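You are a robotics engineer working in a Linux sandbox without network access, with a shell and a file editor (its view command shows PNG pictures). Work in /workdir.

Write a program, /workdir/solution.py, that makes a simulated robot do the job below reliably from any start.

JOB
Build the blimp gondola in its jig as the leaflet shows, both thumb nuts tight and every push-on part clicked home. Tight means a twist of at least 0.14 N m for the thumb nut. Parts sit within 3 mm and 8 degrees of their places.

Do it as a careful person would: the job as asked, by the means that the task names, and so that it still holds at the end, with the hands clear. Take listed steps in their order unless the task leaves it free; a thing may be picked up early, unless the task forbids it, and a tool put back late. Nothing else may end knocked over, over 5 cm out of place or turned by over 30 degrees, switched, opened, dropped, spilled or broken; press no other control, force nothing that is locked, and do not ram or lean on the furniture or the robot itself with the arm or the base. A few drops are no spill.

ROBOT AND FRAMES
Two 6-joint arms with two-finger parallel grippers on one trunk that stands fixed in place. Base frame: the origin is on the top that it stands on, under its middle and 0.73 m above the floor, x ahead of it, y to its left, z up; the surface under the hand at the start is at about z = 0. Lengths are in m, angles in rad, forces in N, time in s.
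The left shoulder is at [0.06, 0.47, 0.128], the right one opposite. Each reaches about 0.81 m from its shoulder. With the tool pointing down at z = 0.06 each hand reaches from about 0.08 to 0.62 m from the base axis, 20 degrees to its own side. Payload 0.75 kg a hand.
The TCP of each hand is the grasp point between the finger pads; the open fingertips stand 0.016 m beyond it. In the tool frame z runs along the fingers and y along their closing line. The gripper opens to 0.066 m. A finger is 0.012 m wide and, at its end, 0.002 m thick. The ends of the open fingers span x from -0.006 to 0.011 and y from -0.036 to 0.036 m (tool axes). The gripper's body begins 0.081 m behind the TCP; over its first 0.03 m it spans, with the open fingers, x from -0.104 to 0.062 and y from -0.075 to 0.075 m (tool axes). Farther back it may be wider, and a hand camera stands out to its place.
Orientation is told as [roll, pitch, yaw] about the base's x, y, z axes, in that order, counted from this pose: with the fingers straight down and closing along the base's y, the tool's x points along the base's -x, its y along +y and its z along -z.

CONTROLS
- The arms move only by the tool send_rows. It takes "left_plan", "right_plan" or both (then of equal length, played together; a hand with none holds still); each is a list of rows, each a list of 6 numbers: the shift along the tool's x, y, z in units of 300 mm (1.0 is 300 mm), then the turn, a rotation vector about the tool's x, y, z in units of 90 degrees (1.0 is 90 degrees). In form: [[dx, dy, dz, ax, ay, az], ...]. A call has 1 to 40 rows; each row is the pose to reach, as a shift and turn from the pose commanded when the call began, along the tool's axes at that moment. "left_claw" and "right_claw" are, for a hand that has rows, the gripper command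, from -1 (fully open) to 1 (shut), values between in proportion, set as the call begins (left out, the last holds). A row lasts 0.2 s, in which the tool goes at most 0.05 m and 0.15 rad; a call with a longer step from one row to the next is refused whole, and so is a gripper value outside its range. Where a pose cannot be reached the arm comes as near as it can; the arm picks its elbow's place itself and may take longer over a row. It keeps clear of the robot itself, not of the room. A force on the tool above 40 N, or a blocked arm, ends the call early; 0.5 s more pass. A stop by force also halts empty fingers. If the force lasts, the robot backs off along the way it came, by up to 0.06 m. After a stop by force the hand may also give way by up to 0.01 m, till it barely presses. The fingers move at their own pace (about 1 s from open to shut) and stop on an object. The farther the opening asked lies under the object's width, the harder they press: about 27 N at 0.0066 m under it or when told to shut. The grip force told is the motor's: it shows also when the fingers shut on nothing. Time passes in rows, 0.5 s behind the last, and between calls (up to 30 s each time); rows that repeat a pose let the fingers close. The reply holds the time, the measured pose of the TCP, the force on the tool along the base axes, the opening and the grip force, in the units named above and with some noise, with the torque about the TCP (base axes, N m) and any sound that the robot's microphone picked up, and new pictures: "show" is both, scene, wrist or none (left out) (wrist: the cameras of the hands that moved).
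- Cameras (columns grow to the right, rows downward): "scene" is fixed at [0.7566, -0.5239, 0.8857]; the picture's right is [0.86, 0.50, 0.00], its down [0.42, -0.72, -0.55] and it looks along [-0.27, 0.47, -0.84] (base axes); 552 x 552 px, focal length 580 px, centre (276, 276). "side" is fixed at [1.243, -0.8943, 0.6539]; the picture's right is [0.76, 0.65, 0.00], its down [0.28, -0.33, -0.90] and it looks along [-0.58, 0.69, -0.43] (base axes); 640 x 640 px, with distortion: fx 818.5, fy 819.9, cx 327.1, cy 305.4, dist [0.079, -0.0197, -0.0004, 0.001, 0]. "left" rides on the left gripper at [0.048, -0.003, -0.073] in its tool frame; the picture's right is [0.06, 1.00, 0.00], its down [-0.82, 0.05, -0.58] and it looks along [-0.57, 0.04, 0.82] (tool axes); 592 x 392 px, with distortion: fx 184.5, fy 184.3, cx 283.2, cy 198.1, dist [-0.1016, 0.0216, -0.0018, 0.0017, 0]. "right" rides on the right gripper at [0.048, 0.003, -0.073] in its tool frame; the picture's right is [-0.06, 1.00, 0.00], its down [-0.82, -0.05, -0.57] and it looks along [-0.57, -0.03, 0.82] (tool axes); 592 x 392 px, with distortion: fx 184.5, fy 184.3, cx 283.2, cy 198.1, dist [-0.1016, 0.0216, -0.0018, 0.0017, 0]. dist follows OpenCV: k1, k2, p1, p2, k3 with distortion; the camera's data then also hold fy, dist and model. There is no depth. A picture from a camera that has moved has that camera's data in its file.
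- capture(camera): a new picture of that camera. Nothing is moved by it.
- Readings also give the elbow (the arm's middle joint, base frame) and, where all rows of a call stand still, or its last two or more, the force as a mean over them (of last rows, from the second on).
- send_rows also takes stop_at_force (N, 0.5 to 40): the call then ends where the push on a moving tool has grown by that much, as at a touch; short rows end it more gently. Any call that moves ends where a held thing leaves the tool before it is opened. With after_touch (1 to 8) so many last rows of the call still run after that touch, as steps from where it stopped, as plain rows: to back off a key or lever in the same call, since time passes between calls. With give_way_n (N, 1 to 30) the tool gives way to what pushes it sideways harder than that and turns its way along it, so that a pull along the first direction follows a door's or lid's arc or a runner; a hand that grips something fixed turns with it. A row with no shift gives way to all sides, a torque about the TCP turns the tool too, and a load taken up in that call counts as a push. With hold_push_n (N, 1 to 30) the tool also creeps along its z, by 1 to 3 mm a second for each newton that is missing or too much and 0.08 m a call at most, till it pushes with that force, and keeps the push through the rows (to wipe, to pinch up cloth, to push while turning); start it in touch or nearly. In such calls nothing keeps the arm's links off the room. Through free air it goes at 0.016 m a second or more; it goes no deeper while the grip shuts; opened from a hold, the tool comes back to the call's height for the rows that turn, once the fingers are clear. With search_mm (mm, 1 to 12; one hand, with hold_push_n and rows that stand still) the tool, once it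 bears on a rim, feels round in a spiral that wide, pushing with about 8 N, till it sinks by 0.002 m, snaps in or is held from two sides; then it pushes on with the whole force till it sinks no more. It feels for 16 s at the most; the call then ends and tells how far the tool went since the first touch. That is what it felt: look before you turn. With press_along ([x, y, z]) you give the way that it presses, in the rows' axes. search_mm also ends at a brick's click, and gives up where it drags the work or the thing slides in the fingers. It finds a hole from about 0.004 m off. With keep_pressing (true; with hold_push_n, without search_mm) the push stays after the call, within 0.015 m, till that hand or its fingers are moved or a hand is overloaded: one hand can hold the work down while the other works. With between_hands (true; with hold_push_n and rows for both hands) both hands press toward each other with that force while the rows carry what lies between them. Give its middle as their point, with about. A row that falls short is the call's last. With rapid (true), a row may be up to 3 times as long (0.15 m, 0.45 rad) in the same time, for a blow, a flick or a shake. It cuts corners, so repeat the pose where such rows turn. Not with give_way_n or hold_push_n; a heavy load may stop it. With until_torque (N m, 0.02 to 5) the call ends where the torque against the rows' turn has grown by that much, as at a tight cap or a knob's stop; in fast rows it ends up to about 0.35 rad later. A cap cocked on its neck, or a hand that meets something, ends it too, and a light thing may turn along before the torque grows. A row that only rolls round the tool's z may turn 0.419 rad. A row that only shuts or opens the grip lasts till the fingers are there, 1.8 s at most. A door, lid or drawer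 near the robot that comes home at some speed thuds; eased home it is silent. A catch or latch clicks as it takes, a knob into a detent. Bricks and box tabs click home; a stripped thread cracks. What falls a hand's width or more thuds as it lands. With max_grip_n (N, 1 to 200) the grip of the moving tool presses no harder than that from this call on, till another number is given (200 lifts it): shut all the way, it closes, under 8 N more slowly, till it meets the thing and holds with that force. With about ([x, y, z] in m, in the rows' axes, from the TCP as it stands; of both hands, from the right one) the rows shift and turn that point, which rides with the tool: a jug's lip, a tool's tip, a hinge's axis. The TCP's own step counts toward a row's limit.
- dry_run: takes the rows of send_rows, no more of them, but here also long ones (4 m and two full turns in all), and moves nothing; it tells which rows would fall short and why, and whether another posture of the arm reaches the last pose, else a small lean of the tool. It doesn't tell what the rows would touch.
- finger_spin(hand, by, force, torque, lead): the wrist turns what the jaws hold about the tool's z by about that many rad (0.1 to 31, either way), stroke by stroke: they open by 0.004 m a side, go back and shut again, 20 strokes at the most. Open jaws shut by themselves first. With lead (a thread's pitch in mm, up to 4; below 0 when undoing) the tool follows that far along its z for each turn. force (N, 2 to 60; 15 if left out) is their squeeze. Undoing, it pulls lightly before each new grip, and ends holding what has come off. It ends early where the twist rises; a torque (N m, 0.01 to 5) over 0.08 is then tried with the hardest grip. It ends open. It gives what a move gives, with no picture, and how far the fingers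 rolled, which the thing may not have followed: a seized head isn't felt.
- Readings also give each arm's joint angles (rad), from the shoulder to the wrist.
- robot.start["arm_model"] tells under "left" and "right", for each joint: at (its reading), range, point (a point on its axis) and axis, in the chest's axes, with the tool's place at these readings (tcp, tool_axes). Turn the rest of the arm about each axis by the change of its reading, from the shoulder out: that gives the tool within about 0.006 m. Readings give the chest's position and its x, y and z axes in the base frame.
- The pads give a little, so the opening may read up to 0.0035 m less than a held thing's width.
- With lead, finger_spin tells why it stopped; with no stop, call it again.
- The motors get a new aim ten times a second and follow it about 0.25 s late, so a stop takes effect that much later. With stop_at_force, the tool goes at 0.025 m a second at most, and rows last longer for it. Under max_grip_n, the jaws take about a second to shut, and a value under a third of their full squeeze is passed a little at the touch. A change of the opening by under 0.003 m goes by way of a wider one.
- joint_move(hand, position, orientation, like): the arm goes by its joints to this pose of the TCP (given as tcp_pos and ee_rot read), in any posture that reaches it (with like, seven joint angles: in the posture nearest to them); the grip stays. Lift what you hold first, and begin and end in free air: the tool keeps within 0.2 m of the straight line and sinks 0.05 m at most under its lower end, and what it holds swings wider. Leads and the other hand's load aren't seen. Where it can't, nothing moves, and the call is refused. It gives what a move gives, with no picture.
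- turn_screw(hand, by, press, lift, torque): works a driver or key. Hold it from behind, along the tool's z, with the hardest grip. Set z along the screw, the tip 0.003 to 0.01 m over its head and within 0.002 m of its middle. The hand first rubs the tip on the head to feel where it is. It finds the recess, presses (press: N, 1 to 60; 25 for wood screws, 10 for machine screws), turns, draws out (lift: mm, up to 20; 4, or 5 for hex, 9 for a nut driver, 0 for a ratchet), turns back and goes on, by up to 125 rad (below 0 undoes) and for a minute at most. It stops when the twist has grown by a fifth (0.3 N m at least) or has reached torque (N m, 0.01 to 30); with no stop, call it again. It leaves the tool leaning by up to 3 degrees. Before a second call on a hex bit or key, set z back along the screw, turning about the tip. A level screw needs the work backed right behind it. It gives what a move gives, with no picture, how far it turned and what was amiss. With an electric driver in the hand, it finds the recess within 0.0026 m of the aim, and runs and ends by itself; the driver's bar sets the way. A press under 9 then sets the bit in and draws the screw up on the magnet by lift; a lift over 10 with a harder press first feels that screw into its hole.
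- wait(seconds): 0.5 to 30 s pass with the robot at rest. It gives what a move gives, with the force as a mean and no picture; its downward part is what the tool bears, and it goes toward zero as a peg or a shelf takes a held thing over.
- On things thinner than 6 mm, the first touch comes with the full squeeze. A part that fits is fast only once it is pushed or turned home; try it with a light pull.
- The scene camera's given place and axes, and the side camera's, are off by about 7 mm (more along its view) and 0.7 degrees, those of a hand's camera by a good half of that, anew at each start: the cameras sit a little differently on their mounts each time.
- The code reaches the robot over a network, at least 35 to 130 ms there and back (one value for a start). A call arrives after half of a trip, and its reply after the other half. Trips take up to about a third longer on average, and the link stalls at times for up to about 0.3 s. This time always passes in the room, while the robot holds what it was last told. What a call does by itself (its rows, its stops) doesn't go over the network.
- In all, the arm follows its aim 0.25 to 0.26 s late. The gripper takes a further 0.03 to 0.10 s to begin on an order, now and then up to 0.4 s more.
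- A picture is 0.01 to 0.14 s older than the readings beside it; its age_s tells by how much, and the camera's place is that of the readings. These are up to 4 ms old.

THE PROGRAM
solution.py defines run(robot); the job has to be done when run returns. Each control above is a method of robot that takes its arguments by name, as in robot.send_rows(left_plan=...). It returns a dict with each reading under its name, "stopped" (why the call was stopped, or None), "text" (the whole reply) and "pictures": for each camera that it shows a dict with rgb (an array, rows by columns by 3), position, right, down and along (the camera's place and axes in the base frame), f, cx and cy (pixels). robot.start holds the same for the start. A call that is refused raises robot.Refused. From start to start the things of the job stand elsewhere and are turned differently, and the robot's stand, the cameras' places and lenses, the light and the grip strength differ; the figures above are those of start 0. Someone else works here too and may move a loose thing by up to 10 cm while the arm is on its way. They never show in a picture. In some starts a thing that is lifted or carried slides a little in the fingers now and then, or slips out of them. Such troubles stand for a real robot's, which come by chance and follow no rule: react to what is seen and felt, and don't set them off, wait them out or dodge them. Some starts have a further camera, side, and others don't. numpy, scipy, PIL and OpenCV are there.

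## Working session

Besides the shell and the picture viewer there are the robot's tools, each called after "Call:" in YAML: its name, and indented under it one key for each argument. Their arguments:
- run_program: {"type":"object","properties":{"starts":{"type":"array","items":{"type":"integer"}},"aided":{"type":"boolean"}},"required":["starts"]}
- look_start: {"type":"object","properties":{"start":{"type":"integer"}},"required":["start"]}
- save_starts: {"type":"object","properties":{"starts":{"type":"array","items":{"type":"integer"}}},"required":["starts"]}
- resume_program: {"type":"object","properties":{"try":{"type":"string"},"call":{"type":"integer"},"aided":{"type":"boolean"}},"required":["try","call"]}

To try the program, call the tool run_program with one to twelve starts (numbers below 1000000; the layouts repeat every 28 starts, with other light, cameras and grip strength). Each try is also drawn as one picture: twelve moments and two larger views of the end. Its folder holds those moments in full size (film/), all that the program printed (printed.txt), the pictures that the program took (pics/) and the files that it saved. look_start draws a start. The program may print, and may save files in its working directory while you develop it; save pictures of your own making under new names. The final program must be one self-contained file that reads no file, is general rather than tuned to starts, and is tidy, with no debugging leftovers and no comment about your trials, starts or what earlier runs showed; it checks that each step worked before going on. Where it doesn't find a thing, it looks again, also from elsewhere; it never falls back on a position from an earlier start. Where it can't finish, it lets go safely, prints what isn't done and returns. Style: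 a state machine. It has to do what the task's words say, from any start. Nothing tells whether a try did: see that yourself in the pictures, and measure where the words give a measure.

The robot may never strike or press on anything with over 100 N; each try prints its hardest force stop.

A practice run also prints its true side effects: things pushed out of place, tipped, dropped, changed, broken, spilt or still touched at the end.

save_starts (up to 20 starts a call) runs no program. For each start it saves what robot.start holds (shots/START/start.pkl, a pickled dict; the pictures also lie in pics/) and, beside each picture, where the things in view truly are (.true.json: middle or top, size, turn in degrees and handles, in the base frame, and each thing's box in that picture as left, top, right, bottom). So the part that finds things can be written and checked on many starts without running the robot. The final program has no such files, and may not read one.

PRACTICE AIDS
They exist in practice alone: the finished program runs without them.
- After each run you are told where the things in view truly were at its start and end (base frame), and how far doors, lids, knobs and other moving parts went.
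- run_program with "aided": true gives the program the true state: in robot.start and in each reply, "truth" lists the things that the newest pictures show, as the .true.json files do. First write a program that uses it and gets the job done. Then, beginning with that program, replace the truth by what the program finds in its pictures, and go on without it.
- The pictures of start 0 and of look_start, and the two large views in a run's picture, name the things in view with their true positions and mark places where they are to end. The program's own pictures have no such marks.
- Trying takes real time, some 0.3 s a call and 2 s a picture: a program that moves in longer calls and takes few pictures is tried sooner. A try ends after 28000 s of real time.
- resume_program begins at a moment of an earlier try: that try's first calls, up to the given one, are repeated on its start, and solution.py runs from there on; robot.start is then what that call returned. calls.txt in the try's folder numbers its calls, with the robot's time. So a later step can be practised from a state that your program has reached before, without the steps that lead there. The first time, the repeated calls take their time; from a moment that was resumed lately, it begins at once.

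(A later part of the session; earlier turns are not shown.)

```bash
cd /workdir; cat src/f_finding.py src/g_world.py
```

```text
CONTRASTS = TINTS - TINTS[0]
TURNS = {"slug": 0, "spacer": 0, "nut": 0, "duct": 0, "red pod": 0, "green pod": 0, "battery": np.pi, "gyro": np.pi,
         "radio": np.pi, "black propeller": np.pi, "orange propeller": np.pi}
RANDOM = np.random.default_rng(0)


def period(kind):
    """The turn after which a thing looks the same again; 0 for a round one."""
    return TURNS.get(kind, 2 * np.pi)


def on_grid(view, camera, height, cell):
    """A grid over the table at a height: its places, their pixels, and which are in the picture."""
    places = np.dstack(np.meshgrid(np.arange(0.18, 0.8, cell), np.arange(-0.62, 0.66, cell), height))
    pixels = view.project(camera, places)
    sight = places - camera[:3, 3]
    far = np.linalg.norm(sight, axis=2)
    return places, pixels, view.inside(pixels, 2) & (sight @ camera[:3, 2] > 0.45 * far) & (far < view.focal[0] / 380)


def off_mat(view, camera):
    """How each pixel's tint differs from that of the mat round about it."""
    if view.off_mat is None:
        tints = view.tints(0.5)
        _, pixels, seen = on_grid(view, camera, 0.0, 0.01)
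        hues = sample(tints, pixels)[seen][:, 1:]
        hue = TINTS[0, 1:]
        for spread in (0.15, 0.1, 0.08):
            hue = np.average(hues, 0, np.exp(-((hues - hue) ** 2).sum(1) / spread ** 2) + 1e-9)
        weight = np.exp(-((tints[..., 1:] - hue) ** 2).sum(2, keepdims=True) / 0.1 ** 2).astype(np.float32) + 1e-9
        weighted = np.dstack([tints * weight, weight])
        local = cv2.GaussianBlur(weighted, (0, 0), 7) + 0.02 * weighted.mean((0, 1))
        view.off_mat = tints - local[..., :3] / local[..., 3:]
    return view.off_mat


def foreign(differences):
    """Near 1 for pixels that are not mat, near 0 for the mat and its shadows."""
    size = (differences ** 2) @ np.float32([0.15, 1, 1])
    return size ** 2 / (size ** 2 + 0.2 ** 4)


def covered(view, camera, bodies):
    """The pixels that the bodies take up."""
    mask = np.zeros(view.rgb.shape[:2], np.uint8)
    for shape, pose in bodies:
        for solid in shape.solids:
            corners = apply(pose, solid.corners)
            if ((corners - camera[:3, 3]) @ camera[:3, 2] > 0.01).all():
                cv2.fillConvexPoly(mask, cv2.convexHull(np.round(view.project(camera, corners)).astype(np.int32)), 1)
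    return mask


def grown(mask, radius):
    size = 2 * int(radius) + 1
    return cv2.dilate(mask, cv2.getStructuringElement(cv2.MORPH_ELLIPSE, (size, size)))


def plan_view(shape, yaw, cell):
    """The contrast to the mat that a thing shows from above, its footprint, and a band of mat round it."""
    fine, blur = cell / 2, 0.3 * np.median(shape.points[:, 2]) + 0.004
    half = int((np.linalg.norm(shape.points[:, :2], axis=1).max() + blur) / cell) + 4
    colours = np.zeros((4 * half + 2,) * 2, np.uint8)
    for solid in sorted(shape.solids, key=lambda solid: solid.corners[:, 2].max()):
        corners = np.round((solid.corners @ rot_z(yaw).T)[:, :2] / fine + 2 * half + 0.5).astype(np.int32)
        cv2.fillConvexPoly(colours, cv2.convexHull(corners), PALETTE.index(solid.colour))
    footprint = np.float32(colours > 0)
    band = grown(footprint, blur / fine + 6) - grown(footprint, blur / fine)
    return [cv2.resize(image, None, fx=0.5, fy=0.5, interpolation=cv2.INTER_AREA)
            for image in (CONTRASTS[colours], footprint, band)]


def candidates(view, camera, kind, known, count):
    """Places on the table that look like a thing, leaving out the pixels that are known."""
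    shape = SHAPES[kind]
    cell = 0.003 if shape.radius < 0.05 else 0.006
    places, pixels, seen = on_grid(view, camera, 0.7 * np.median(shape.points[:, 2]) + 0.002, cell)
    if not seen.any():
        return []
    x, y, width, height = cv2.boundingRect(seen.astype(np.uint8))
    places, pixels, seen = (grid[y:y + height, x:x + width] for grid in (places, pixels, seen))
    image = sample(off_mat(view, camera) * (1 - known[..., None]), pixels) * seen[..., None]
    power, other = (image ** 2).sum(2), foreign(image)
    yaws = np.arange(0, max(period(kind), 1e-3), min(np.pi / 4, 3 * cell / shape.radius))
    scores = []
    for yaw in yaws:
        contrast, footprint, band = plan_view(shape, yaw, cell)
        product = sum(cv2.filter2D(image[..., k], -1, contrast[..., k]) for k in range(3))
        alike = 2 * product / (cv2.filter2D(power, -1, footprint) + (contrast ** 2).sum())
        apart = cv2.filter2D(other, -1, footprint / footprint.sum() - 1.5 * band / band.sum())
        scores.append(0.3 * alike + 0.8 * apart if kind == "duct" else alike + 0.3 * apart)
    best, which = np.max(scores, 0), np.argmax(scores, 0)
    peaks = (best == grown(best, 5)) & (best > max(0.3, 0.5 * best.max())) & seen
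    order = np.argsort(-best[peaks])[:count]
    return [flat(x, y, yaws[k]) for (x, y, _), k in zip(places[peaks][order], which[peaks][order])]


def best_twist(view, edges, rows, points, camera, pivot, covariance, tries):
    """The twist about the pivot, drawn from the covariance, that lays some edge points best on the picture."""
    pixels, slopes = view.slopes(camera, points)
    flow = np.concatenate([np.cross((points - pivot)[:, :, None], slopes, axis=1), slopes], 1)
    mean, spread, score = np.zeros(6), covariance, 0.0
    for share in (1.0, 0.5, 0.3, 0.2):
        wobble = np.sqrt(np.einsum("nik,ij,njk->", flow, spread, flow) / len(rows))
        twists = RANDOM.multivariate_normal(mean, spread, int(tries * share), check_valid="ignore")
        twists[0] = mean
        blur = 0.6 if wobble < 3 else 1.2 if wobble < 6 else 2.5 if wobble < 12 else 4.0
        scores = agreement(view, edges, pixels + np.tensordot(twists, flow, (1, 1)), blur, rows).mean(1)
        elite = twists[np.argsort(-scores)[:10]]
        mean, spread, score = elite[0], 0.7 * np.cov(elite.T) + 0.05 * spread, scores.max()
    return mean, score


def flat_doubt(shift, yaw):
    """Covariance of a thing that stands on a level surface."""
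    return np.diag([1e-4, 1e-4, yaw, shift, shift, 2e-5]) ** 2


def colour_fit(view, camera, body, others):
    """How well the pixels where a body should show have its colours."""
    spots = np.argwhere(covered(view, camera, [body]))[:, ::-1]
    spots = spots[::max(1, len(spots) // 300)]
    if not len(spots):
        return 0.0
    _, _, colour, owner = cast([body] + others, camera[:3, 3], view.rays(camera, spots))
    fits = likeness(off_mat(view, camera)[spots[:, 1], spots[:, 0]], CONTRASTS[colour])[owner == 0]
    return fits.mean() if len(fits) else 0.0


def crowding(view, camera, body, known):
    """The share of the pixels just outside a body that are neither mat nor known."""
    mask = covered(view, camera, [body])
    band = (grown(mask, 5) > grown(mask, 2)) & (known == 0)
    return foreign(off_mat(view, camera)[band]).mean() if band.any() else 0.0


def in_line(camera, shape, pose, bodies):
    """The bodies that may show before or behind a thing."""
    sight = unit(pose[:3, 3] - camera[:3, 3])
    return [(other, place) for other, place in bodies
            if np.linalg.norm(np.cross(apply(place, other.centre) - camera[:3, 3], sight)) < other.radius + 2 * shape.radius]


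def match(view, camera, kind, pose, others, known, shift=0.005):
    """The pose near a guess at which a standing thing fits the picture best, and how well (0 to 1)."""
    shape = SHAPES[kind]
    others = in_line(camera, shape, pose, others)

    def refined(guess, scale):
        edges = Edges(view, camera, [(shape, guess)] + others, [0], spacing=3 if shape.radius < 0.05 else 6)
        rows = np.flatnonzero(edges.clear)
        if len(rows) < 6:
            return 0.0, guess
        doubt = flat_doubt(shift * scale, scale * min(0.25, shift / shape.radius) * (period(kind) > 0))
        twist, score = best_twist(view, edges, rows, edges.places([guess])[rows], camera, guess[:3, 3], doubt, 200)
        return score, nudged(guess, twist * [0, 0, 1, 1, 1, 0])

    def rated(score, guess):
        return (score + colour_fit(view, camera, (shape, guess), others)) / 2, guess

    first, pose = refined(pose, 1.0)
    if first < 0.15:
        return 0.0, pose
    step = np.pi if shape.radius > 0.05 else np.pi / 4
    turned = [refined(pose @ flat(0, 0, yaw), 0.7) for yaw in np.arange(step, period(kind) - 0.1, step)]
    likely = sorted([(first, pose)] + turned, key=lambda pair: -pair[0])[:3]
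    score, pose = max((rated(*refined(guess, 0.3)) for _, guess in likely), key=lambda pair: pair[0])
    return score - 0.6 * crowding(view, camera, (shape, pose), known), pose


def discover(view, camera, kinds, bodies):
    """Finds things of these kinds among the known bodies: a list of score, kind and pose."""
    found, kinds, bodies = [], list(kinds), list(bodies)
    for smallest, least in ((0.07, 0.45), (0.0, 0.62), (0.0, 0.4)):
        known = grown(covered(view, camera, bodies), 1)
        offers = [(*match(view, camera, kind, pose, bodies, known), kind)
                  for kind in sorted(set(kinds)) if SHAPES[kind].radius > smallest
                  for pose in candidates(view, camera, kind, known, kinds.count(kind) + 3)]
        for score, pose, kind in sorted(offers, key=lambda offer: -offer[0]):
            mask = covered(view, camera, [(SHAPES[kind], pose)]) > 0
            if score > least and kind in kinds and known[mask].mean() < 0.5:
                found.append((score, kind, pose))
                kinds.remove(kind)
                bodies.append((SHAPES[kind], pose))
                known[mask] = 1
    return found


def find_leaflet(view, camera):
    """The pose of the leaflet's lower edge: paper behind it, mat before it and beyond its ends."""
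    along = np.linspace(-0.205, 0.205, 21)
    paper = [(-0.485 * z, y, z) for z in (0.008, 0.04) for y in np.r_[along, 3 * [-0.205, 0.205]]]
    mat = [(x, y, 0) for x in (0.008, 0.02) for y in along] + [(0, s * y, 0) for s in SIDES for y in np.linspace(0.22, 0.25, 6)]
    points, signs = np.array(paper + mat), np.r_[np.ones(len(paper)), -np.ones(len(mat))]
    other = cv2.GaussianBlur(foreign(off_mat(view, camera)), (0, 0), 1.5) - 0.5
    places = RANDOM.uniform([0.15, -0.3, -0.7], [0.5, 0.35, 0.7], (20000, 3))
    for spread in (1.0, 0.5, 0.25, 0.1, 0.0):
        c, s = np.cos(places[:, 2:]), np.sin(places[:, 2:])
        pixels = view.project(camera, np.dstack([places[:, :1] + c * points[:, 0] - s * points[:, 1],
                                                 places[:, 1:2] + s * points[:, 0] + c * points[:, 1],
                                                 0 * c + points[:, 2]]))
        scores = (sample(other, pixels) * view.inside(pixels) * signs).mean(1)
        places = places[np.argsort(-scores)[:20]].repeat(50, 0) + RANDOM.normal(0, [0.006, 0.03, 0.04], (1000, 3)) * spread
    return 2 * scores.max(), flat(*places[0])
OFFSETS, FLEX, BASE, WANDER, MOUNT = slice(0, 6), slice(6, 9), slice(9, 15), slice(15, 21), slice(21, 27)
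ARM_DOUBT = np.r_[0.012, 0.015, 0.015, 0.035, 0.035, 0.04, 0.01, 0.015, 0.03, [0.004] * 3, 0.005, 0.005, 0.003,
                  [0.0015] * 3, [0.0004] * 3, [0.005] * 3, [0.003] * 3]
SCENE_DOUBT = np.r_[[0.012] * 3, [0.01] * 3]
MODEL_DOUBT = np.r_[[0.001] * 3, [0.00012] * 3]


def base_shift(hand, errors):
    return nudged(frame(None, SHOULDERS[hand]), errors[BASE]) @ frame(None, -SHOULDERS[hand])


def corrected(hand, joints, read, errors):
    """Where a tool truly is that reads like this."""
    elbow, wrist, tool = links(hand, joints)
    out = np.array([np.cos(joints[0]), np.sin(joints[0]), 0])
    levers = np.array([wrist - SHOULDERS[hand], wrist - elbow, tool[:3, 3] - wrist]) @ out
    bent = joints + errors[OFFSETS]
    bent[[1, 2, 4]] += errors[FLEX] * levers
    return nudged(base_shift(hand, errors) @ forward(hand, bent) @ inverse(tool) @ read, errors[WANDER])


def carried(offset):
    """Turns a twist about one point into the same motion about a point this far from it."""
    matrix = np.eye(6)
    matrix[3:, :3] = np.cross(offset, np.eye(3))
    return matrix


class Thing:
    """A thing on the table, in the gondola or in a hand; in a hand its pose counts from the tool."""

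    def __init__(self, kind, pose=None):
        self.kind, self.shape = kind, SHAPES[kind]
        self.pose, self.hand, self.fitted = pose, None, False


class World:
    """A Kalman filter over the errors of arms and cameras and the poses of all things, fed by edges in pictures."""

    def __init__(self, start):
        self.reading = start
        self.errors = {"left": np.zeros(27), "right": np.zeros(27), "scene": np.zeros(6)}
        self.slots = {"left": slice(0, 27), "right": slice(27, 54), "scene": slice(54, 60)}
        self.covariance = np.diag(np.r_[ARM_DOUBT, ARM_DOUBT, SCENE_DOUBT] ** 2)
        self.things, self.leaflet = [], None

    def note(self, reply):
        """Takes in new readings; the small error that no model explains is forgotten as an arm moves on."""
        for hand in HANDS:
            kept = np.exp(-np.linalg.norm(joints_in(reply, hand) - joints_in(self.reading, hand)))
            rows = np.arange(len(self.covariance))[self.slots[hand]][WANDER]
            self.errors[hand][WANDER] *= kept
            self.covariance[rows] *= kept
            self.covariance[:, rows] *= kept
            self.covariance[rows, rows] += (1 - kept ** 2) * ARM_DOUBT[WANDER] ** 2
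        self.reading = reply

    def put(self, thing, pose, doubt, hand=None, link=np.zeros((6, 0))):
        """Gives a thing a new pose; the link tells how it moves with the other entries of the filter."""
        if thing not in self.slots:
            self.slots[thing] = slice(len(self.covariance), len(self.covariance) + 6)
            self.covariance = np.pad(self.covariance, (0, 6))
        if thing not in self.things:
            self.things.append(thing)
        slot, link = self.slots[thing], np.pad(link, ((0, 0), (0, len(self.covariance) - link.shape[1])))
        shared = link @ self.covariance
        self.covariance[slot], self.covariance[:, slot] = shared, shared.T
        self.covariance[slot, slot] = shared @ link.T + doubt
        thing.pose, thing.hand = pose, hand

    def put_on(self, thing, pose, doubt, base):
        link = np.zeros((6, len(self.covariance)))
        link[:, self.slots[base]] = carried(pose[:3, 3] - base.pose[:3, 3])
        self.put(thing, pose, doubt, link=link)

    def forget(self, thing):
        slot = self.slots.pop(thing)
        self.things.remove(thing)
        self.covariance = np.delete(np.delete(self.covariance, slot, 0), slot, 1)
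        self.slots = {key: rows if rows.start < slot.start else slice(rows.start - 6, rows.stop - 6)
                      for key, rows in self.slots.items()}

    def at(self, reading):
        """The world as it is known now, with the arms as they stood at an earlier reading."""
        earlier = copy.copy(self)
        earlier.reading = reading
        return earlier

    def spot(self, thing, pose, source, view):
        """Puts a thing on the table where a camera saw it, so that it shares that camera's error."""
        camera, of_camera = self.sensitivity(source, lambda change: self.camera(source, view, change))
        sight, turns = pose[:3, 3] - camera[:3, 3], period(thing.kind) > 0
        level = np.diag([0.0, 0, turns, 1, 1, 1])
        level[3:, 5] -= sight / sight[2]
        self.put(thing, pose, flat_doubt(0.003, 0.06 * turns), link=level @ carried(sight) @ of_camera)

    def loosen(self, thing, doubt):
        self.covariance[self.slots[thing], self.slots[thing]] += doubt

    def tool(self, hand, change=0.0):
        return corrected(hand, joints_in(self.reading, hand), tool_in(self.reading, hand), self.errors[hand] + change)

    def camera(self, source, view, change=0.0):
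        errors = self.errors[source] + change
        if source == "scene":
            return nudged(view.told, errors)
        return self.tool(source, change) @ nudged(inverse(tool_in(self.reading, source)) @ view.told, errors[MOUNT])

    def where(self, thing):
        return thing.pose if thing.hand is None else self.tool(thing.hand) @ thing.pose

    def joints_for(self, hand, poses):
        """The joint readings at which the tool truly has these poses."""
        return solve(hand, inverse(base_shift(hand, self.errors[hand])) @ poses) - self.errors[hand][OFFSETS]

    def screens(self, source):
        """What else hides things from a camera: the leaflet and a hand's own fingers."""
        bodies = [] if self.leaflet is None else [(SHAPES["leaflet"], self.leaflet)]
        if source in HANDS:
            tool, half = self.tool(source), self.reading[source + "_grip_width"] / 2
            bodies += [(shape, tool @ frame(None, (0, side * half, 0))) for shape, side in zip(FINGERS, SIDES)]
        return bodies

    def bodies(self, source, without=None):
        return [(thing.shape, self.where(thing)) for thing in self.things if thing is not without] + self.screens(source)

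    def sensitivity(self, source, pose_at):
        """How a pose turns and shifts with each entry of the filter."""
        matrix, steps = np.zeros((6, len(self.covariance))), np.eye(len(self.errors[source])) * 1e-5
        pose = pose_at(0.0)
        matrix[:, self.slots[source]] = np.transpose([twist_between(pose, pose_at(step)) for step in steps]) / 1e-5
        return pose, matrix

    def relations(self, source, view):
        """For each thing, how it seems to move before the camera with each entry of the filter."""
        camera, of_camera = self.sensitivity(source, lambda change: self.camera(source, view, change))
        matrices = []
        for thing in self.things:
            origin = self.where(thing)[:3, 3]
            matrix = -carried(origin - camera[:3, 3]) @ of_camera
            if thing.hand is None:
                matrix[:, self.slots[thing]] += np.eye(6)
            else:
                tool, of_tool = self.sensitivity(thing.hand, lambda change: self.tool(thing.hand, change))
                matrix += carried(origin - tool[:3, 3]) @ of_tool
                matrix[:, self.slots[thing]] += np.kron(np.eye(2), tool[:3, :3])
            matrices.append(matrix)
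        return matrices

    def advance(self, change):
        for source in self.errors:
            self.errors[source] += change[self.slots[source]]
        for thing in self.things:
            thing.pose = nudged(thing.pose, change[self.slots[thing]])

    def edges(self, source, view):
        """The expected edges, their places, and how far each moves across itself with a twist of its thing."""
        camera, bodies = self.camera(source, view), self.bodies(source)
        edges = Edges(view, camera, bodies, range(len(self.things)), spacing=3.0 if source == "scene" else 4.0)
        poses = np.array([pose for _, pose in bodies])
        points = edges.places(poses)
        across = np.einsum("nij,nj->ni", view.slopes(camera, points)[1], edges.across)
        return edges, points, np.c_[np.cross(points - poses[edges.body, :3, 3], across), across]

    def align(self, source, view, relations):
        """Searches widely for each thing whose place in the picture is unsure, the largest first."""
        camera, (edges, points, rates) = self.camera(source, view), self.edges(source, view)
        change, covariance = np.zeros(len(self.covariance)), self.covariance
        counts = np.bincount(edges.body[edges.clear], minlength=len(self.things))
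        for index in np.argsort(-counts)[:np.count_nonzero(counts >= 8)]:
            rows, relation = np.flatnonzero(edges.clear & (edges.body == index)), relations[index]
            rows = rows[::1 + len(rows) // 250]
            information = rates[rows].T @ rates[rows] / len(rows)
            doubt, pose = relation @ covariance @ relation.T, self.where(self.things[index])
            if np.trace(information @ doubt) > 0.5:
                moved = nudged(pose, relation @ change)
                twist, score = best_twist(view, edges, rows, apply(moved @ inverse(pose), points[rows]), camera,
                                          moved[:3, 3], 2.5 * doubt, 1500 if len(rows) > 60 else 500)
                if score > 0.35:
                    gain = covariance @ relation.T @ np.linalg.solve(np.eye(6) + 4 * information @ doubt, 4 * information)
                    change, covariance = change + gain @ twist, covariance - gain @ relation @ covariance
        return change

    def observe(self, source, view):
        """Corrects everything by one picture and tells how well each thing in it agrees with its expected edges."""
        relations = self.relations(source, view)
        total = self.align(source, view, relations)
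        self.advance(total)
        unity, scores = np.eye(len(total)), {}
        for reach in (3.0, 2.0):
            edges, _, rates = self.edges(source, view)
            if not len(edges):
                return {}
            offsets, quality = find_edges(view, edges, edges.pixels, reach)
            groups = {index: np.flatnonzero(edges.body == index) for index in np.unique(edges.body)}
            step = np.zeros(len(total))
            for scale in (reach / 2, reach / 3, 0.6):
                information, pull, scores = np.zeros_like(unity), np.zeros(len(total)), {}
                for index, rows in groups.items():
                    thing, relation, clear = self.things[index], relations[index], edges.clear[rows]
                    weights = quality[rows] / (1 + ((offsets[rows] - rates[rows] @ (relation @ step)) / scale) ** 2) ** 2
                    if clear.sum() >= 8:
                        scores[thing] = weights[clear].mean()
                    if scores.get(thing, weights.mean() * 2) > 0.15:
                        weighted = rates[rows].T * weights / 0.5 ** 2
                        soften = np.linalg.inv(np.eye(6) + weighted @ rates[rows] * MODEL_DOUBT ** 2)
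                        information += relation.T @ (soften @ weighted @ rates[rows]) @ relation
                        pull += relation.T @ (soften @ weighted @ offsets[rows])
                system = unity + self.covariance @ information
                step = np.linalg.solve(system, self.covariance @ pull - total)
            self.advance(step)
            total += step
        covariance = np.linalg.solve(system, self.covariance)
        self.covariance = (covariance + covariance.T) / 2
        return scores
```

```bash
cd /workdir; cat src/h_space.py src/i_planning.py src/j_arm.py
```

```text
MAP_ORIGIN, MAP_SIZE = np.array([-0.02, -0.62]), (1280, 880)
MARGINS = (1.5, 4, 7, 11, 16)
LINK_GAPS = (0.03, 0.04, 0.052)
HEADROOM = np.array([0.001, 0.003, 0.006])


def hand_points(opening):
    """Points on the hand in the tool's axes, and for each a grade of how much room it needs."""
    rows = []
    for z, back, front, inner, outer in ((16, -3, 8, 0, 2), (9, -5, 10, 0.6, 4), (1, -8, 12, 1.2, 8), (-8, -11, 15, 2, 12),
                                         (-18, -15, 19, 3, 17), (-30, -22, 26, 4, 23), (-44, -29, 30, 5, 27)):
        rows += [(x, side * (opening / MM / 2 + y), z, int(z < 0)) for side in SIDES for y in (inner, outer)
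                 for x in np.linspace(back, front, 3 if z > 0 else 4)]
    rows += [(x, y, z, 2) for x, z in ((-22, -60), (0, -60), (22, -60)) for y in range(-80, 81, 16)]
    rows += [(x, y, z, 2) for x, z in ((40, -72), (62, -72), (62, -95)) for y in (-10, 0, 10)]
    rows += [(x, y, z, 2) for x, z in ((-50, -85), (-80, -82), (-107, -88), (-112, -130)) for y in (-24, -8, 8, 24)]
    rows += [(x, y, z, 2) for x in (-35, 35) for y in (-45, 0, 45) for z in (-100, -140, -190)]
    rows = np.array(rows)
    return rows[:, :3] * MM, rows[:, 3].astype(int)


def arm_points(hand, joints):
    """Points along the middle of upper arm and forearm, for many postures at once."""
    swing, upper, lower = joints[:, 0], joints[:, 1], joints[:, 1] + joints[:, 2]
    first = np.array([(0.0, z) for z in np.arange(0.1, 0.31, 0.02)] + [(0.02, 0.3), (0.04, 0.3)])
    second = np.array([(0.005, z) for z in np.arange(0.0, 0.31, 0.02)])

    def swung(points, angle):
        c, s = np.cos(angle)[:, None], np.sin(angle)[:, None]
        return np.stack([c * points[:, 0] + s * points[:, 1], c * points[:, 1] - s * points[:, 0]], -1)

    out, up = np.moveaxis(np.hstack([swung(first, upper), swung(UPPER_ARM[None, ::2], upper) + swung(second, lower)]), -1, 0)
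    return SHOULDERS[hand] + np.dstack([np.cos(swing)[:, None] * out, np.sin(swing)[:, None] * out, up])


def map_cells(points):
    return np.round((points[..., :2] - MAP_ORIGIN) / MM).astype(np.int32)


class Space:
    """The height in mm of everything on the table, widened by several margins."""

    def __init__(self, bodies, leaflet, clutter):
        heights, self.to_sheet = clutter.copy(), inverse(leaflet @ frame(rot_y(-0.452)))
        for back in range(0, 260, 4):
            corners = [(-x * MM, y, 0) for x in (back - 4, back + 4) for y in (-0.217, 0.217)]
            self.draw(heights, apply(leaflet, corners), min(2.07 * back + 8, 280, 620 - 2.3 * back))
        for shape, pose in bodies:
            for solid in shape.solids:
                corners = apply(pose, solid.corners)
                self.draw(heights, corners, corners[:, 2].max() / MM, [apply(pose, cut.corners) for cut in solid.cuts])
        self.heights, layers, done = heights, [], 0
        for margin in MARGINS:
            heights = grown(heights, int(margin) - done)
            layers.append(heights)
            done = int(margin)
        self.layers = np.array(layers)

    @staticmethod
    def draw(heights, corners, top, cuts=()):
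        cells = np.clip(map_cells(corners), 0, np.array(MAP_SIZE[::-1]) - 1)
        x, y, width, height = cv2.boundingRect(cells)
        patch = np.zeros((height, width), np.int16)
        cv2.fillConvexPoly(patch, cv2.convexHull(cells - [x, y]).astype(np.int32), round(top))
        for cut in cuts:
            cv2.fillConvexPoly(patch, cv2.convexHull(map_cells(cut) - [x, y]).astype(np.int32), round(cut[:, 2].min() / MM))
        np.maximum(heights[y:y + height, x:x + width], patch, out=heights[y:y + height, x:x + width])

    def room(self, points, grades):
        """For each set of points 0 if it touches something, up to 3 if it has room to spare."""
        cells = np.clip(map_cells(points), 0, np.array(MAP_SIZE[::-1]) - 1)
        lowest = (points[..., 2] - HEADROOM[grades]) / MM
        return sum((lowest > self.layers[grades + spare, cells[..., 1], cells[..., 0]]).all(-1) for spare in range(3))

    def room_for(self, hand, joints, tools, points, grades):
        """The same for an arm in many postures, with these points riding on its tool."""
        arm = apply(self.to_sheet, arm_points(hand, joints))
        gap = np.linalg.norm(arm - np.clip(arm, [0, -0.212, 0], [0, 0.212, 0.302]), axis=2).min(1)
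        riding = np.einsum("nij,pj->npi", tools[:, :3, :3], points) + tools[:, None, :3, 3]
        return np.minimum(self.room(riding, grades), np.digitize(gap, LINK_GAPS))
PAD = np.array([0.0023, 0.0, 0.012])
TIP_CORNERS = np.array([(-0.003, 0, 0.016), (0.008, 0, 0.016)])
LEANS = np.radians([-36, -29, -22, -15, -8, 0, 8, 15, 22, 29, 36, 43, 50])
FULL_OPENING = 0.066
HOVER = 0.04

Hold = collections.namedtuple("Hold", "x y z heading width cost fits", defaults=(0.0, True))
HOLDS = {
    "hull": [Hold(x, 0, 10, 0, 56, abs(x + 3) / 15) for x in (-33, -18, -3, 12, 27)],
    "battery": [Hold(x, 0, 12, 0, 34, abs(x) / 10) for x in (-12, 0, 12)],
    "slug": [Hold(0, 0, 20, 0, 14)],
    "spacer": [Hold(0, 0, 6, 0, 14)],
    "boom": [Hold(0, 0, 5, 90, 12)] + [Hold(0, s * y, 3, 90, 12, y / 40) for s in SIDES for y in (20, 48, 70)]
            + [Hold(0, s * 100, 14, a, 8, 2 + abs(a) / 15, False) for s in SIDES for a in (-30, -15, 0, 15, 30)],
    "board": [Hold(x, 0, 2, 0, 50, abs(x) / 10) for x in (-15, 0, 15)],
    "nut": [Hold(0, 0, 3, 0, 22)],
    "fin": [Hold(-3, 0, 6, 0, 6)],
    "camera": [Hold(0, 0, 9, 0, 24)],
    "gyro": [Hold(0, 0, 10, 0, 26), Hold(0, 0, 10, 90, 16, 0.5)],
    "green pod": [Hold(0, 0, 4, 0, 24), Hold(0, 0, 17, 0, 18, 1)],
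    "duct": [Hold(0, 0, 10, 0, 58)],
    "black propeller": [Hold(0, 0, 9, a, 14, abs(a - 90) / 90) for a in (0, 45, 90, 135)],
}
HOLDS.update({"radio": HOLDS["gyro"], "red pod": HOLDS["green pod"], "orange propeller": HOLDS["black propeller"]})
Move = collections.namedtuple("Move", "hand grasp source target final")


class Grasp:
    """A pose of the tool in a part's axes, leaning about the closing line, with its lowest tip at the hold's height."""

    def __init__(self, hold, flipped, lean):
        rotation = aimed(np.zeros(3), np.radians(hold.heading) + flipped * np.pi, lean)[:3, :3]
        position = np.array([hold.x, hold.y, hold.z]) * MM
        position -= np.r_[(rotation @ PAD)[:2], (TIP_CORNERS @ rotation[2]).min()]
        self.tool, self.hold, self.lean, self.width = frame(rotation, position), hold, lean, hold.width * MM
        self.opening = min(self.width + 0.013, FULL_OPENING)
        self.cost = hold.cost + (lean / 0.55) ** 2 + 0.5 * (lean < 0)


def grasps_of(kind):
    flips = (0, 1) if period(kind) > np.pi else (0,)
    return [Grasp(hold, flipped, lean) for hold in HOLDS[kind] for flipped in flips for lean in LEANS]


def equivalents(spacing):
    """The turns about the vertical that leave a part as good as it was."""
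    return np.array([flat(0, 0, yaw) for yaw in np.arange(0, 2 * np.pi - 0.01, spacing or np.pi / 12)])


def tool_costs(world, space, hand, tools, opening, lift=0.0):
    """How awkward each of many tool poses is; infinite where the arm can't hold it or come down to it."""
    flat_tools = tools.reshape(-1, 4, 4)
    above = flat_tools.copy()
    above[:, 2, 3] += HOVER
    joints, higher = world.joints_for(hand, flat_tools), world.joints_for(hand, above)
    costs = np.full(len(joints), np.inf)
    rows = np.flatnonzero(within_limits(joints) & within_limits(higher) & (np.abs(joints - higher).max(1) < 0.6))
    for some in np.array_split(rows, 1 + len(rows) // 2000):
        q, lifted = joints[some], flat_tools[some].copy()
        lifted[:, 2, 3] += lift
        room = space.room_for(hand, q, lifted, *hand_points(opening))
        strain = (np.maximum(0.8 - q[:, 2], 0) / 0.3) ** 2 + (np.maximum(0.6 - q[:, 4], 0) / 0.3) ** 2
        costs[some] = np.array([np.inf, 2.5, 0.6, 0.0])[room] + strain + 0.3 * q[:, 3] ** 2 + 0.02 * q[:, 5] ** 2
    return costs.reshape(tools.shape[:-2])


def grasp_costs(world, space, grasps, poses, spacing, lift=lambda grasp: 0.0):
    """Cost of each hand and grasp on a part at each pose, and the part's equivalent pose that gives it."""
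    turned = np.asarray(poses)[:, None] @ equivalents(spacing)
    costs = np.array([[tool_costs(world, space, hand, turned @ grasp.tool, grasp.opening, lift(grasp))
                       for grasp in grasps] for hand in HANDS])
    return np.moveaxis(costs.min(-1), -1, 0), turned, np.moveaxis(costs.argmin(-1), -1, 0)


def resting_places(space, thing, mat):
    """Poses on the free mat at which a part can be put down for a new grasp."""
    free = cv2.distanceTransform(np.uint8((space.heights == 0) & mat), cv2.DIST_L2, 3) * MM
    yaws = np.arange(0, max(period(thing.kind), 1e-3), np.pi / 12 if thing.shape.radius > 0.05 else np.pi / 8)
    poses = np.array([flat(x, y, yaw) for x in np.arange(0.24, 0.62, 0.02) for y in np.arange(-0.4, 0.45, 0.02) for yaw in yaws])
    outline = thing.shape.points[::1 + len(thing.shape.points) // 150]
    cells = map_cells(np.einsum("nij,pj->npi", poses[:, :3, :3], outline) + poses[:, None, :3, 3])
    gaps = free[cells[..., 1], cells[..., 0]].min(1)
    return poses[gaps > 0.01], np.maximum(0.025 - gaps[gaps > 0.01], 0) * 100


def plan_moves(world, spaces, thing, goal, spacing, mat, shunned=()):
    """The cheapest moves that bring a part to its goal, by way of the table where one grasp can't do it."""
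    with_it, without_it = spaces
    grasps = grasps_of(thing.kind)
    own = np.array([[grasp.cost + 3 * sum(np.abs(grasp.tool - move.grasp.tool).max() < 0.15 for move in shunned
                                          if move.hand == hand) for grasp in grasps] for hand in HANDS])
    first = grasp_costs(world, with_it, grasps, [thing.pose], period(thing.kind))
    last = grasp_costs(world, without_it, grasps, [goal], spacing, lambda grasp: shortfall(thing.kind, grasp))
    last[0][:, :, [not grasp.hold.fits for grasp in grasps]] = np.inf

    def move(start, i, end, j):
        costs = start[0][i] + own + end[0][j]
        h, g = np.unravel_index(costs.argmin(), costs.shape)
        return Move(HANDS[h], grasps[g], start[1][i, start[2][i, h, g]], end[1][j, end[2][j, h, g]], end is last)

    plans = [((first[0] + own + last[0]).min(), [move(first, 0, last, 0)])]
    if plans[0][0] > REGRASP_COST + 1.5 and thing.kind != "fin":
        places, tight = resting_places(without_it, thing, mat)
        some = RANDOM.permutation(len(places))[:60000 // len(grasps) // len(equivalents(period(thing.kind))) * 4]
        between = grasp_costs(world, without_it, grasps, places[some], period(thing.kind))
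        costs, toll = between[0].reshape(len(some), -1), REGRASP_COST + tight[some]
        there = (costs + (first[0] + own).ravel()).min(1) + toll
        onward = (costs + (last[0] + own).ravel()).min(1)
        i = (there + onward).argmin()
        plans.append((there[i] + onward[i], [move(first, 0, between, i), move(between, i, last, 0)]))
        near, far = np.argsort(there)[:150], np.argsort(onward + toll)[:150]
        twice = np.array([there[k] + (costs[k] + own.ravel() + costs[far]).min(1) + toll[far] + onward[far] for k in near])
        i, j = near[twice.argmin() // len(far)], far[twice.argmin() % len(far)]
        plans.append((twice.min(), [move(first, 0, between, i), move(between, i, between, j), move(between, j, last, 0)]))
    cost, moves = min(plans, key=lambda plan: plan[0])
    return cost, moves if np.isfinite(cost) else []


REGRASP_COST = 3.0


def shortfall(kind, grasp):
    """How far above its place a part must be let go so that the fingertips stay off the hull."""
    return max(0.0, 0.0095 - grasp.hold.z * MM) if kind == "boom" and abs(grasp.hold.y) < 35 else 0.0
SAG = np.radians([0, 1.1, 0.4, 0, 0.2, 0])
PLAY = np.radians([0.2, 0.7, 0.45, 0.2, 0.3, 0.25])
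PARKED = np.array([0.0, -0.45, 1.65, 0.0, 1.6, 0.0])


class Setback(Exception):
    """Something didn't go as it should, and the step has to be taken up anew."""


class Arm:
    """Moves one arm, and keeps track of the joint angles that it was last told."""

    def __init__(self, robot, world, hand):
        self.robot, self.world, self.hand = robot, world, hand
        self.command, self.anchored = self.joints() - SAG, False

    def joints(self):
        return solve(self.hand, tool_in(self.world.reading, self.hand))

    def tool(self):
        return self.world.tool(self.hand)

    def width(self):
        return self.world.reading[self.hand + "_grip_width"]

    def load(self):
        return next((thing for thing in self.world.things if thing.hand == self.hand), None)

    def call(self, control, **arguments):
        reply = getattr(self.robot, control)(**arguments)
        self.world.note(reply)
        return reply

    def anchor(self):
        """Rows are relative, so after a stop or a push the command is pinned down by an absolute move."""
        self.command = self.joints() - SAG - PLAY * [0, 1, 0, 0, 0, 0]
        pose = forward(self.hand, self.command)
        self.call("joint_move", hand=self.hand, position=pose[:3, 3].tolist(),
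                  orientation=Rotation.from_matrix(pose[:3, :3] @ TOOL_DOWN).as_euler("xyz").tolist(),
                  like=list(self.world.reading[self.hand + "_joint angles"]))
        self.anchored = True

    def play(self, path, opening=None, **options):
        """Commands these joint angles row by row."""
        if opening is not None:
            options[self.hand + "_claw"] = float(np.clip(1 - 2 * opening / FULL_OPENING, -1, 1))
        while True:
            start, before, rows = inverse(forward(self.hand, self.command)), self.joints(), []
            for joints in path[:40]:
                twist = twist_between(np.eye(4), start @ forward(self.hand, joints))
                if np.linalg.norm(twist[:3]) > 2.6:
                    break
                rows.append(np.r_[twist[3:] / 0.3, twist[:3] / (np.pi / 2)].tolist())
            self.command, path, was = path[len(rows) - 1], path[len(rows):], self.command
            shown = {} if not path else {"show": "none"}
            reply = self.call("send_rows", **{self.hand + "_plan": rows, **options, **shown})
            if reply["stopped"] or "hold_push_n" in options:
                self.command, self.anchored = was + self.joints() - before, False
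            if reply["stopped"] and "hold_push_n" not in options:
                raise Setback(f"the {self.hand} arm was stopped: {reply['stopped']}")
            if not path:
                return reply

    def riding(self, opening):
        """Points on the hand and on what it holds, with the room that each needs."""
        points, grades = hand_points(opening)
        thing = self.load()
        if thing is not None:
            more = apply(thing.pose, thing.shape.points[::1 + len(thing.shape.points) // 200])
            points, grades = np.vstack([points, more]), np.r_[grades, np.ones(len(more), int)]
        return points, grades

    def travel(self, space, goal, opening=None, **options):
        """Goes to joint angles by the lowest arch that clears everything."""
        if not self.anchored:
            self.anchor()
        start, (points, grades) = self.joints(), self.riding(opening or self.width())

        def lifted(joints, height):
            while apply(forward(self.hand, joints), points)[:, 2].min() < height and joints[1] > -1.0:
                joints = joints - [0, 0.02, 0, 0, 0, 0]
            return joints

        for height in (0.09, 0.11, 0.13, 0.16, 0.2, 0.25, 0.3, 0.36):
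            first, second = lifted(start, height), lifted(goal, height)
            way = np.array(rows_between(self.hand, first, second, 0.008, 0.04))
            lower = way + [0, 0.025, 0, 0, 0, 0]
            tools = np.array([forward(self.hand, joints) for joints in lower])
            if tools[:, 2, 3].min() > height - 0.04 and space.room_for(self.hand, lower, tools, points, grades).min() == 3:
                break
        corners = [self.command, first - SAG, second - SAG, goal - SAG + PLAY * np.sign(goal - second)]
        path = [joints for a, b, step in zip(corners, corners[1:], (0.03, 0.045, 0.025))
                for joints in rows_between(self.hand, a, b, step) + [b]]
        return self.play(path + path[-1:], opening, **options)

    def glide(self, pose, step=0.008, **options):
        """Goes straight to a pose of the tool, first taking up the play of joints that turn back."""
        here = self.tool()
        twist = twist_between(here, pose)
        count = int(max(np.linalg.norm(twist[3:]) / step, np.linalg.norm(twist[:3]) / 0.05)) + 1
        joints = self.world.joints_for(self.hand, np.array([nudged(here, twist * k / count) for k in range(count + 1)]))
        changes = joints[1:] - joints[0]
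        way, slack = np.sign(changes), self.joints() - self.command - SAG
        taken_up = way * np.clip(way * slack + PLAY, 0, np.minimum(2 * PLAY, 5 * np.abs(changes)))
        path, last = [], self.command
        for joints in self.command + changes + taken_up:
            path, last = path + rows_between(self.hand, last, joints), joints
        return self.play(path + path[-1:], **options)

    def miss(self, pose):
        """How far the tool is from a pose, sideways and in height."""
        offset = pose[:3, 3] - self.tool()[:3, 3]
        return np.hypot(*offset[:2]), abs(offset[2])

    def set_fingers(self, opening, **options):
        return self.play([self.command] * 6, opening, **options)

    def press(self, force, rows=8, **options):
        """Pushes straight down."""
        down = -forward(self.hand, self.command)[2, :3]
        return self.play([self.command] * rows, hold_push_n=force, press_along=down.tolist(), **options)
```

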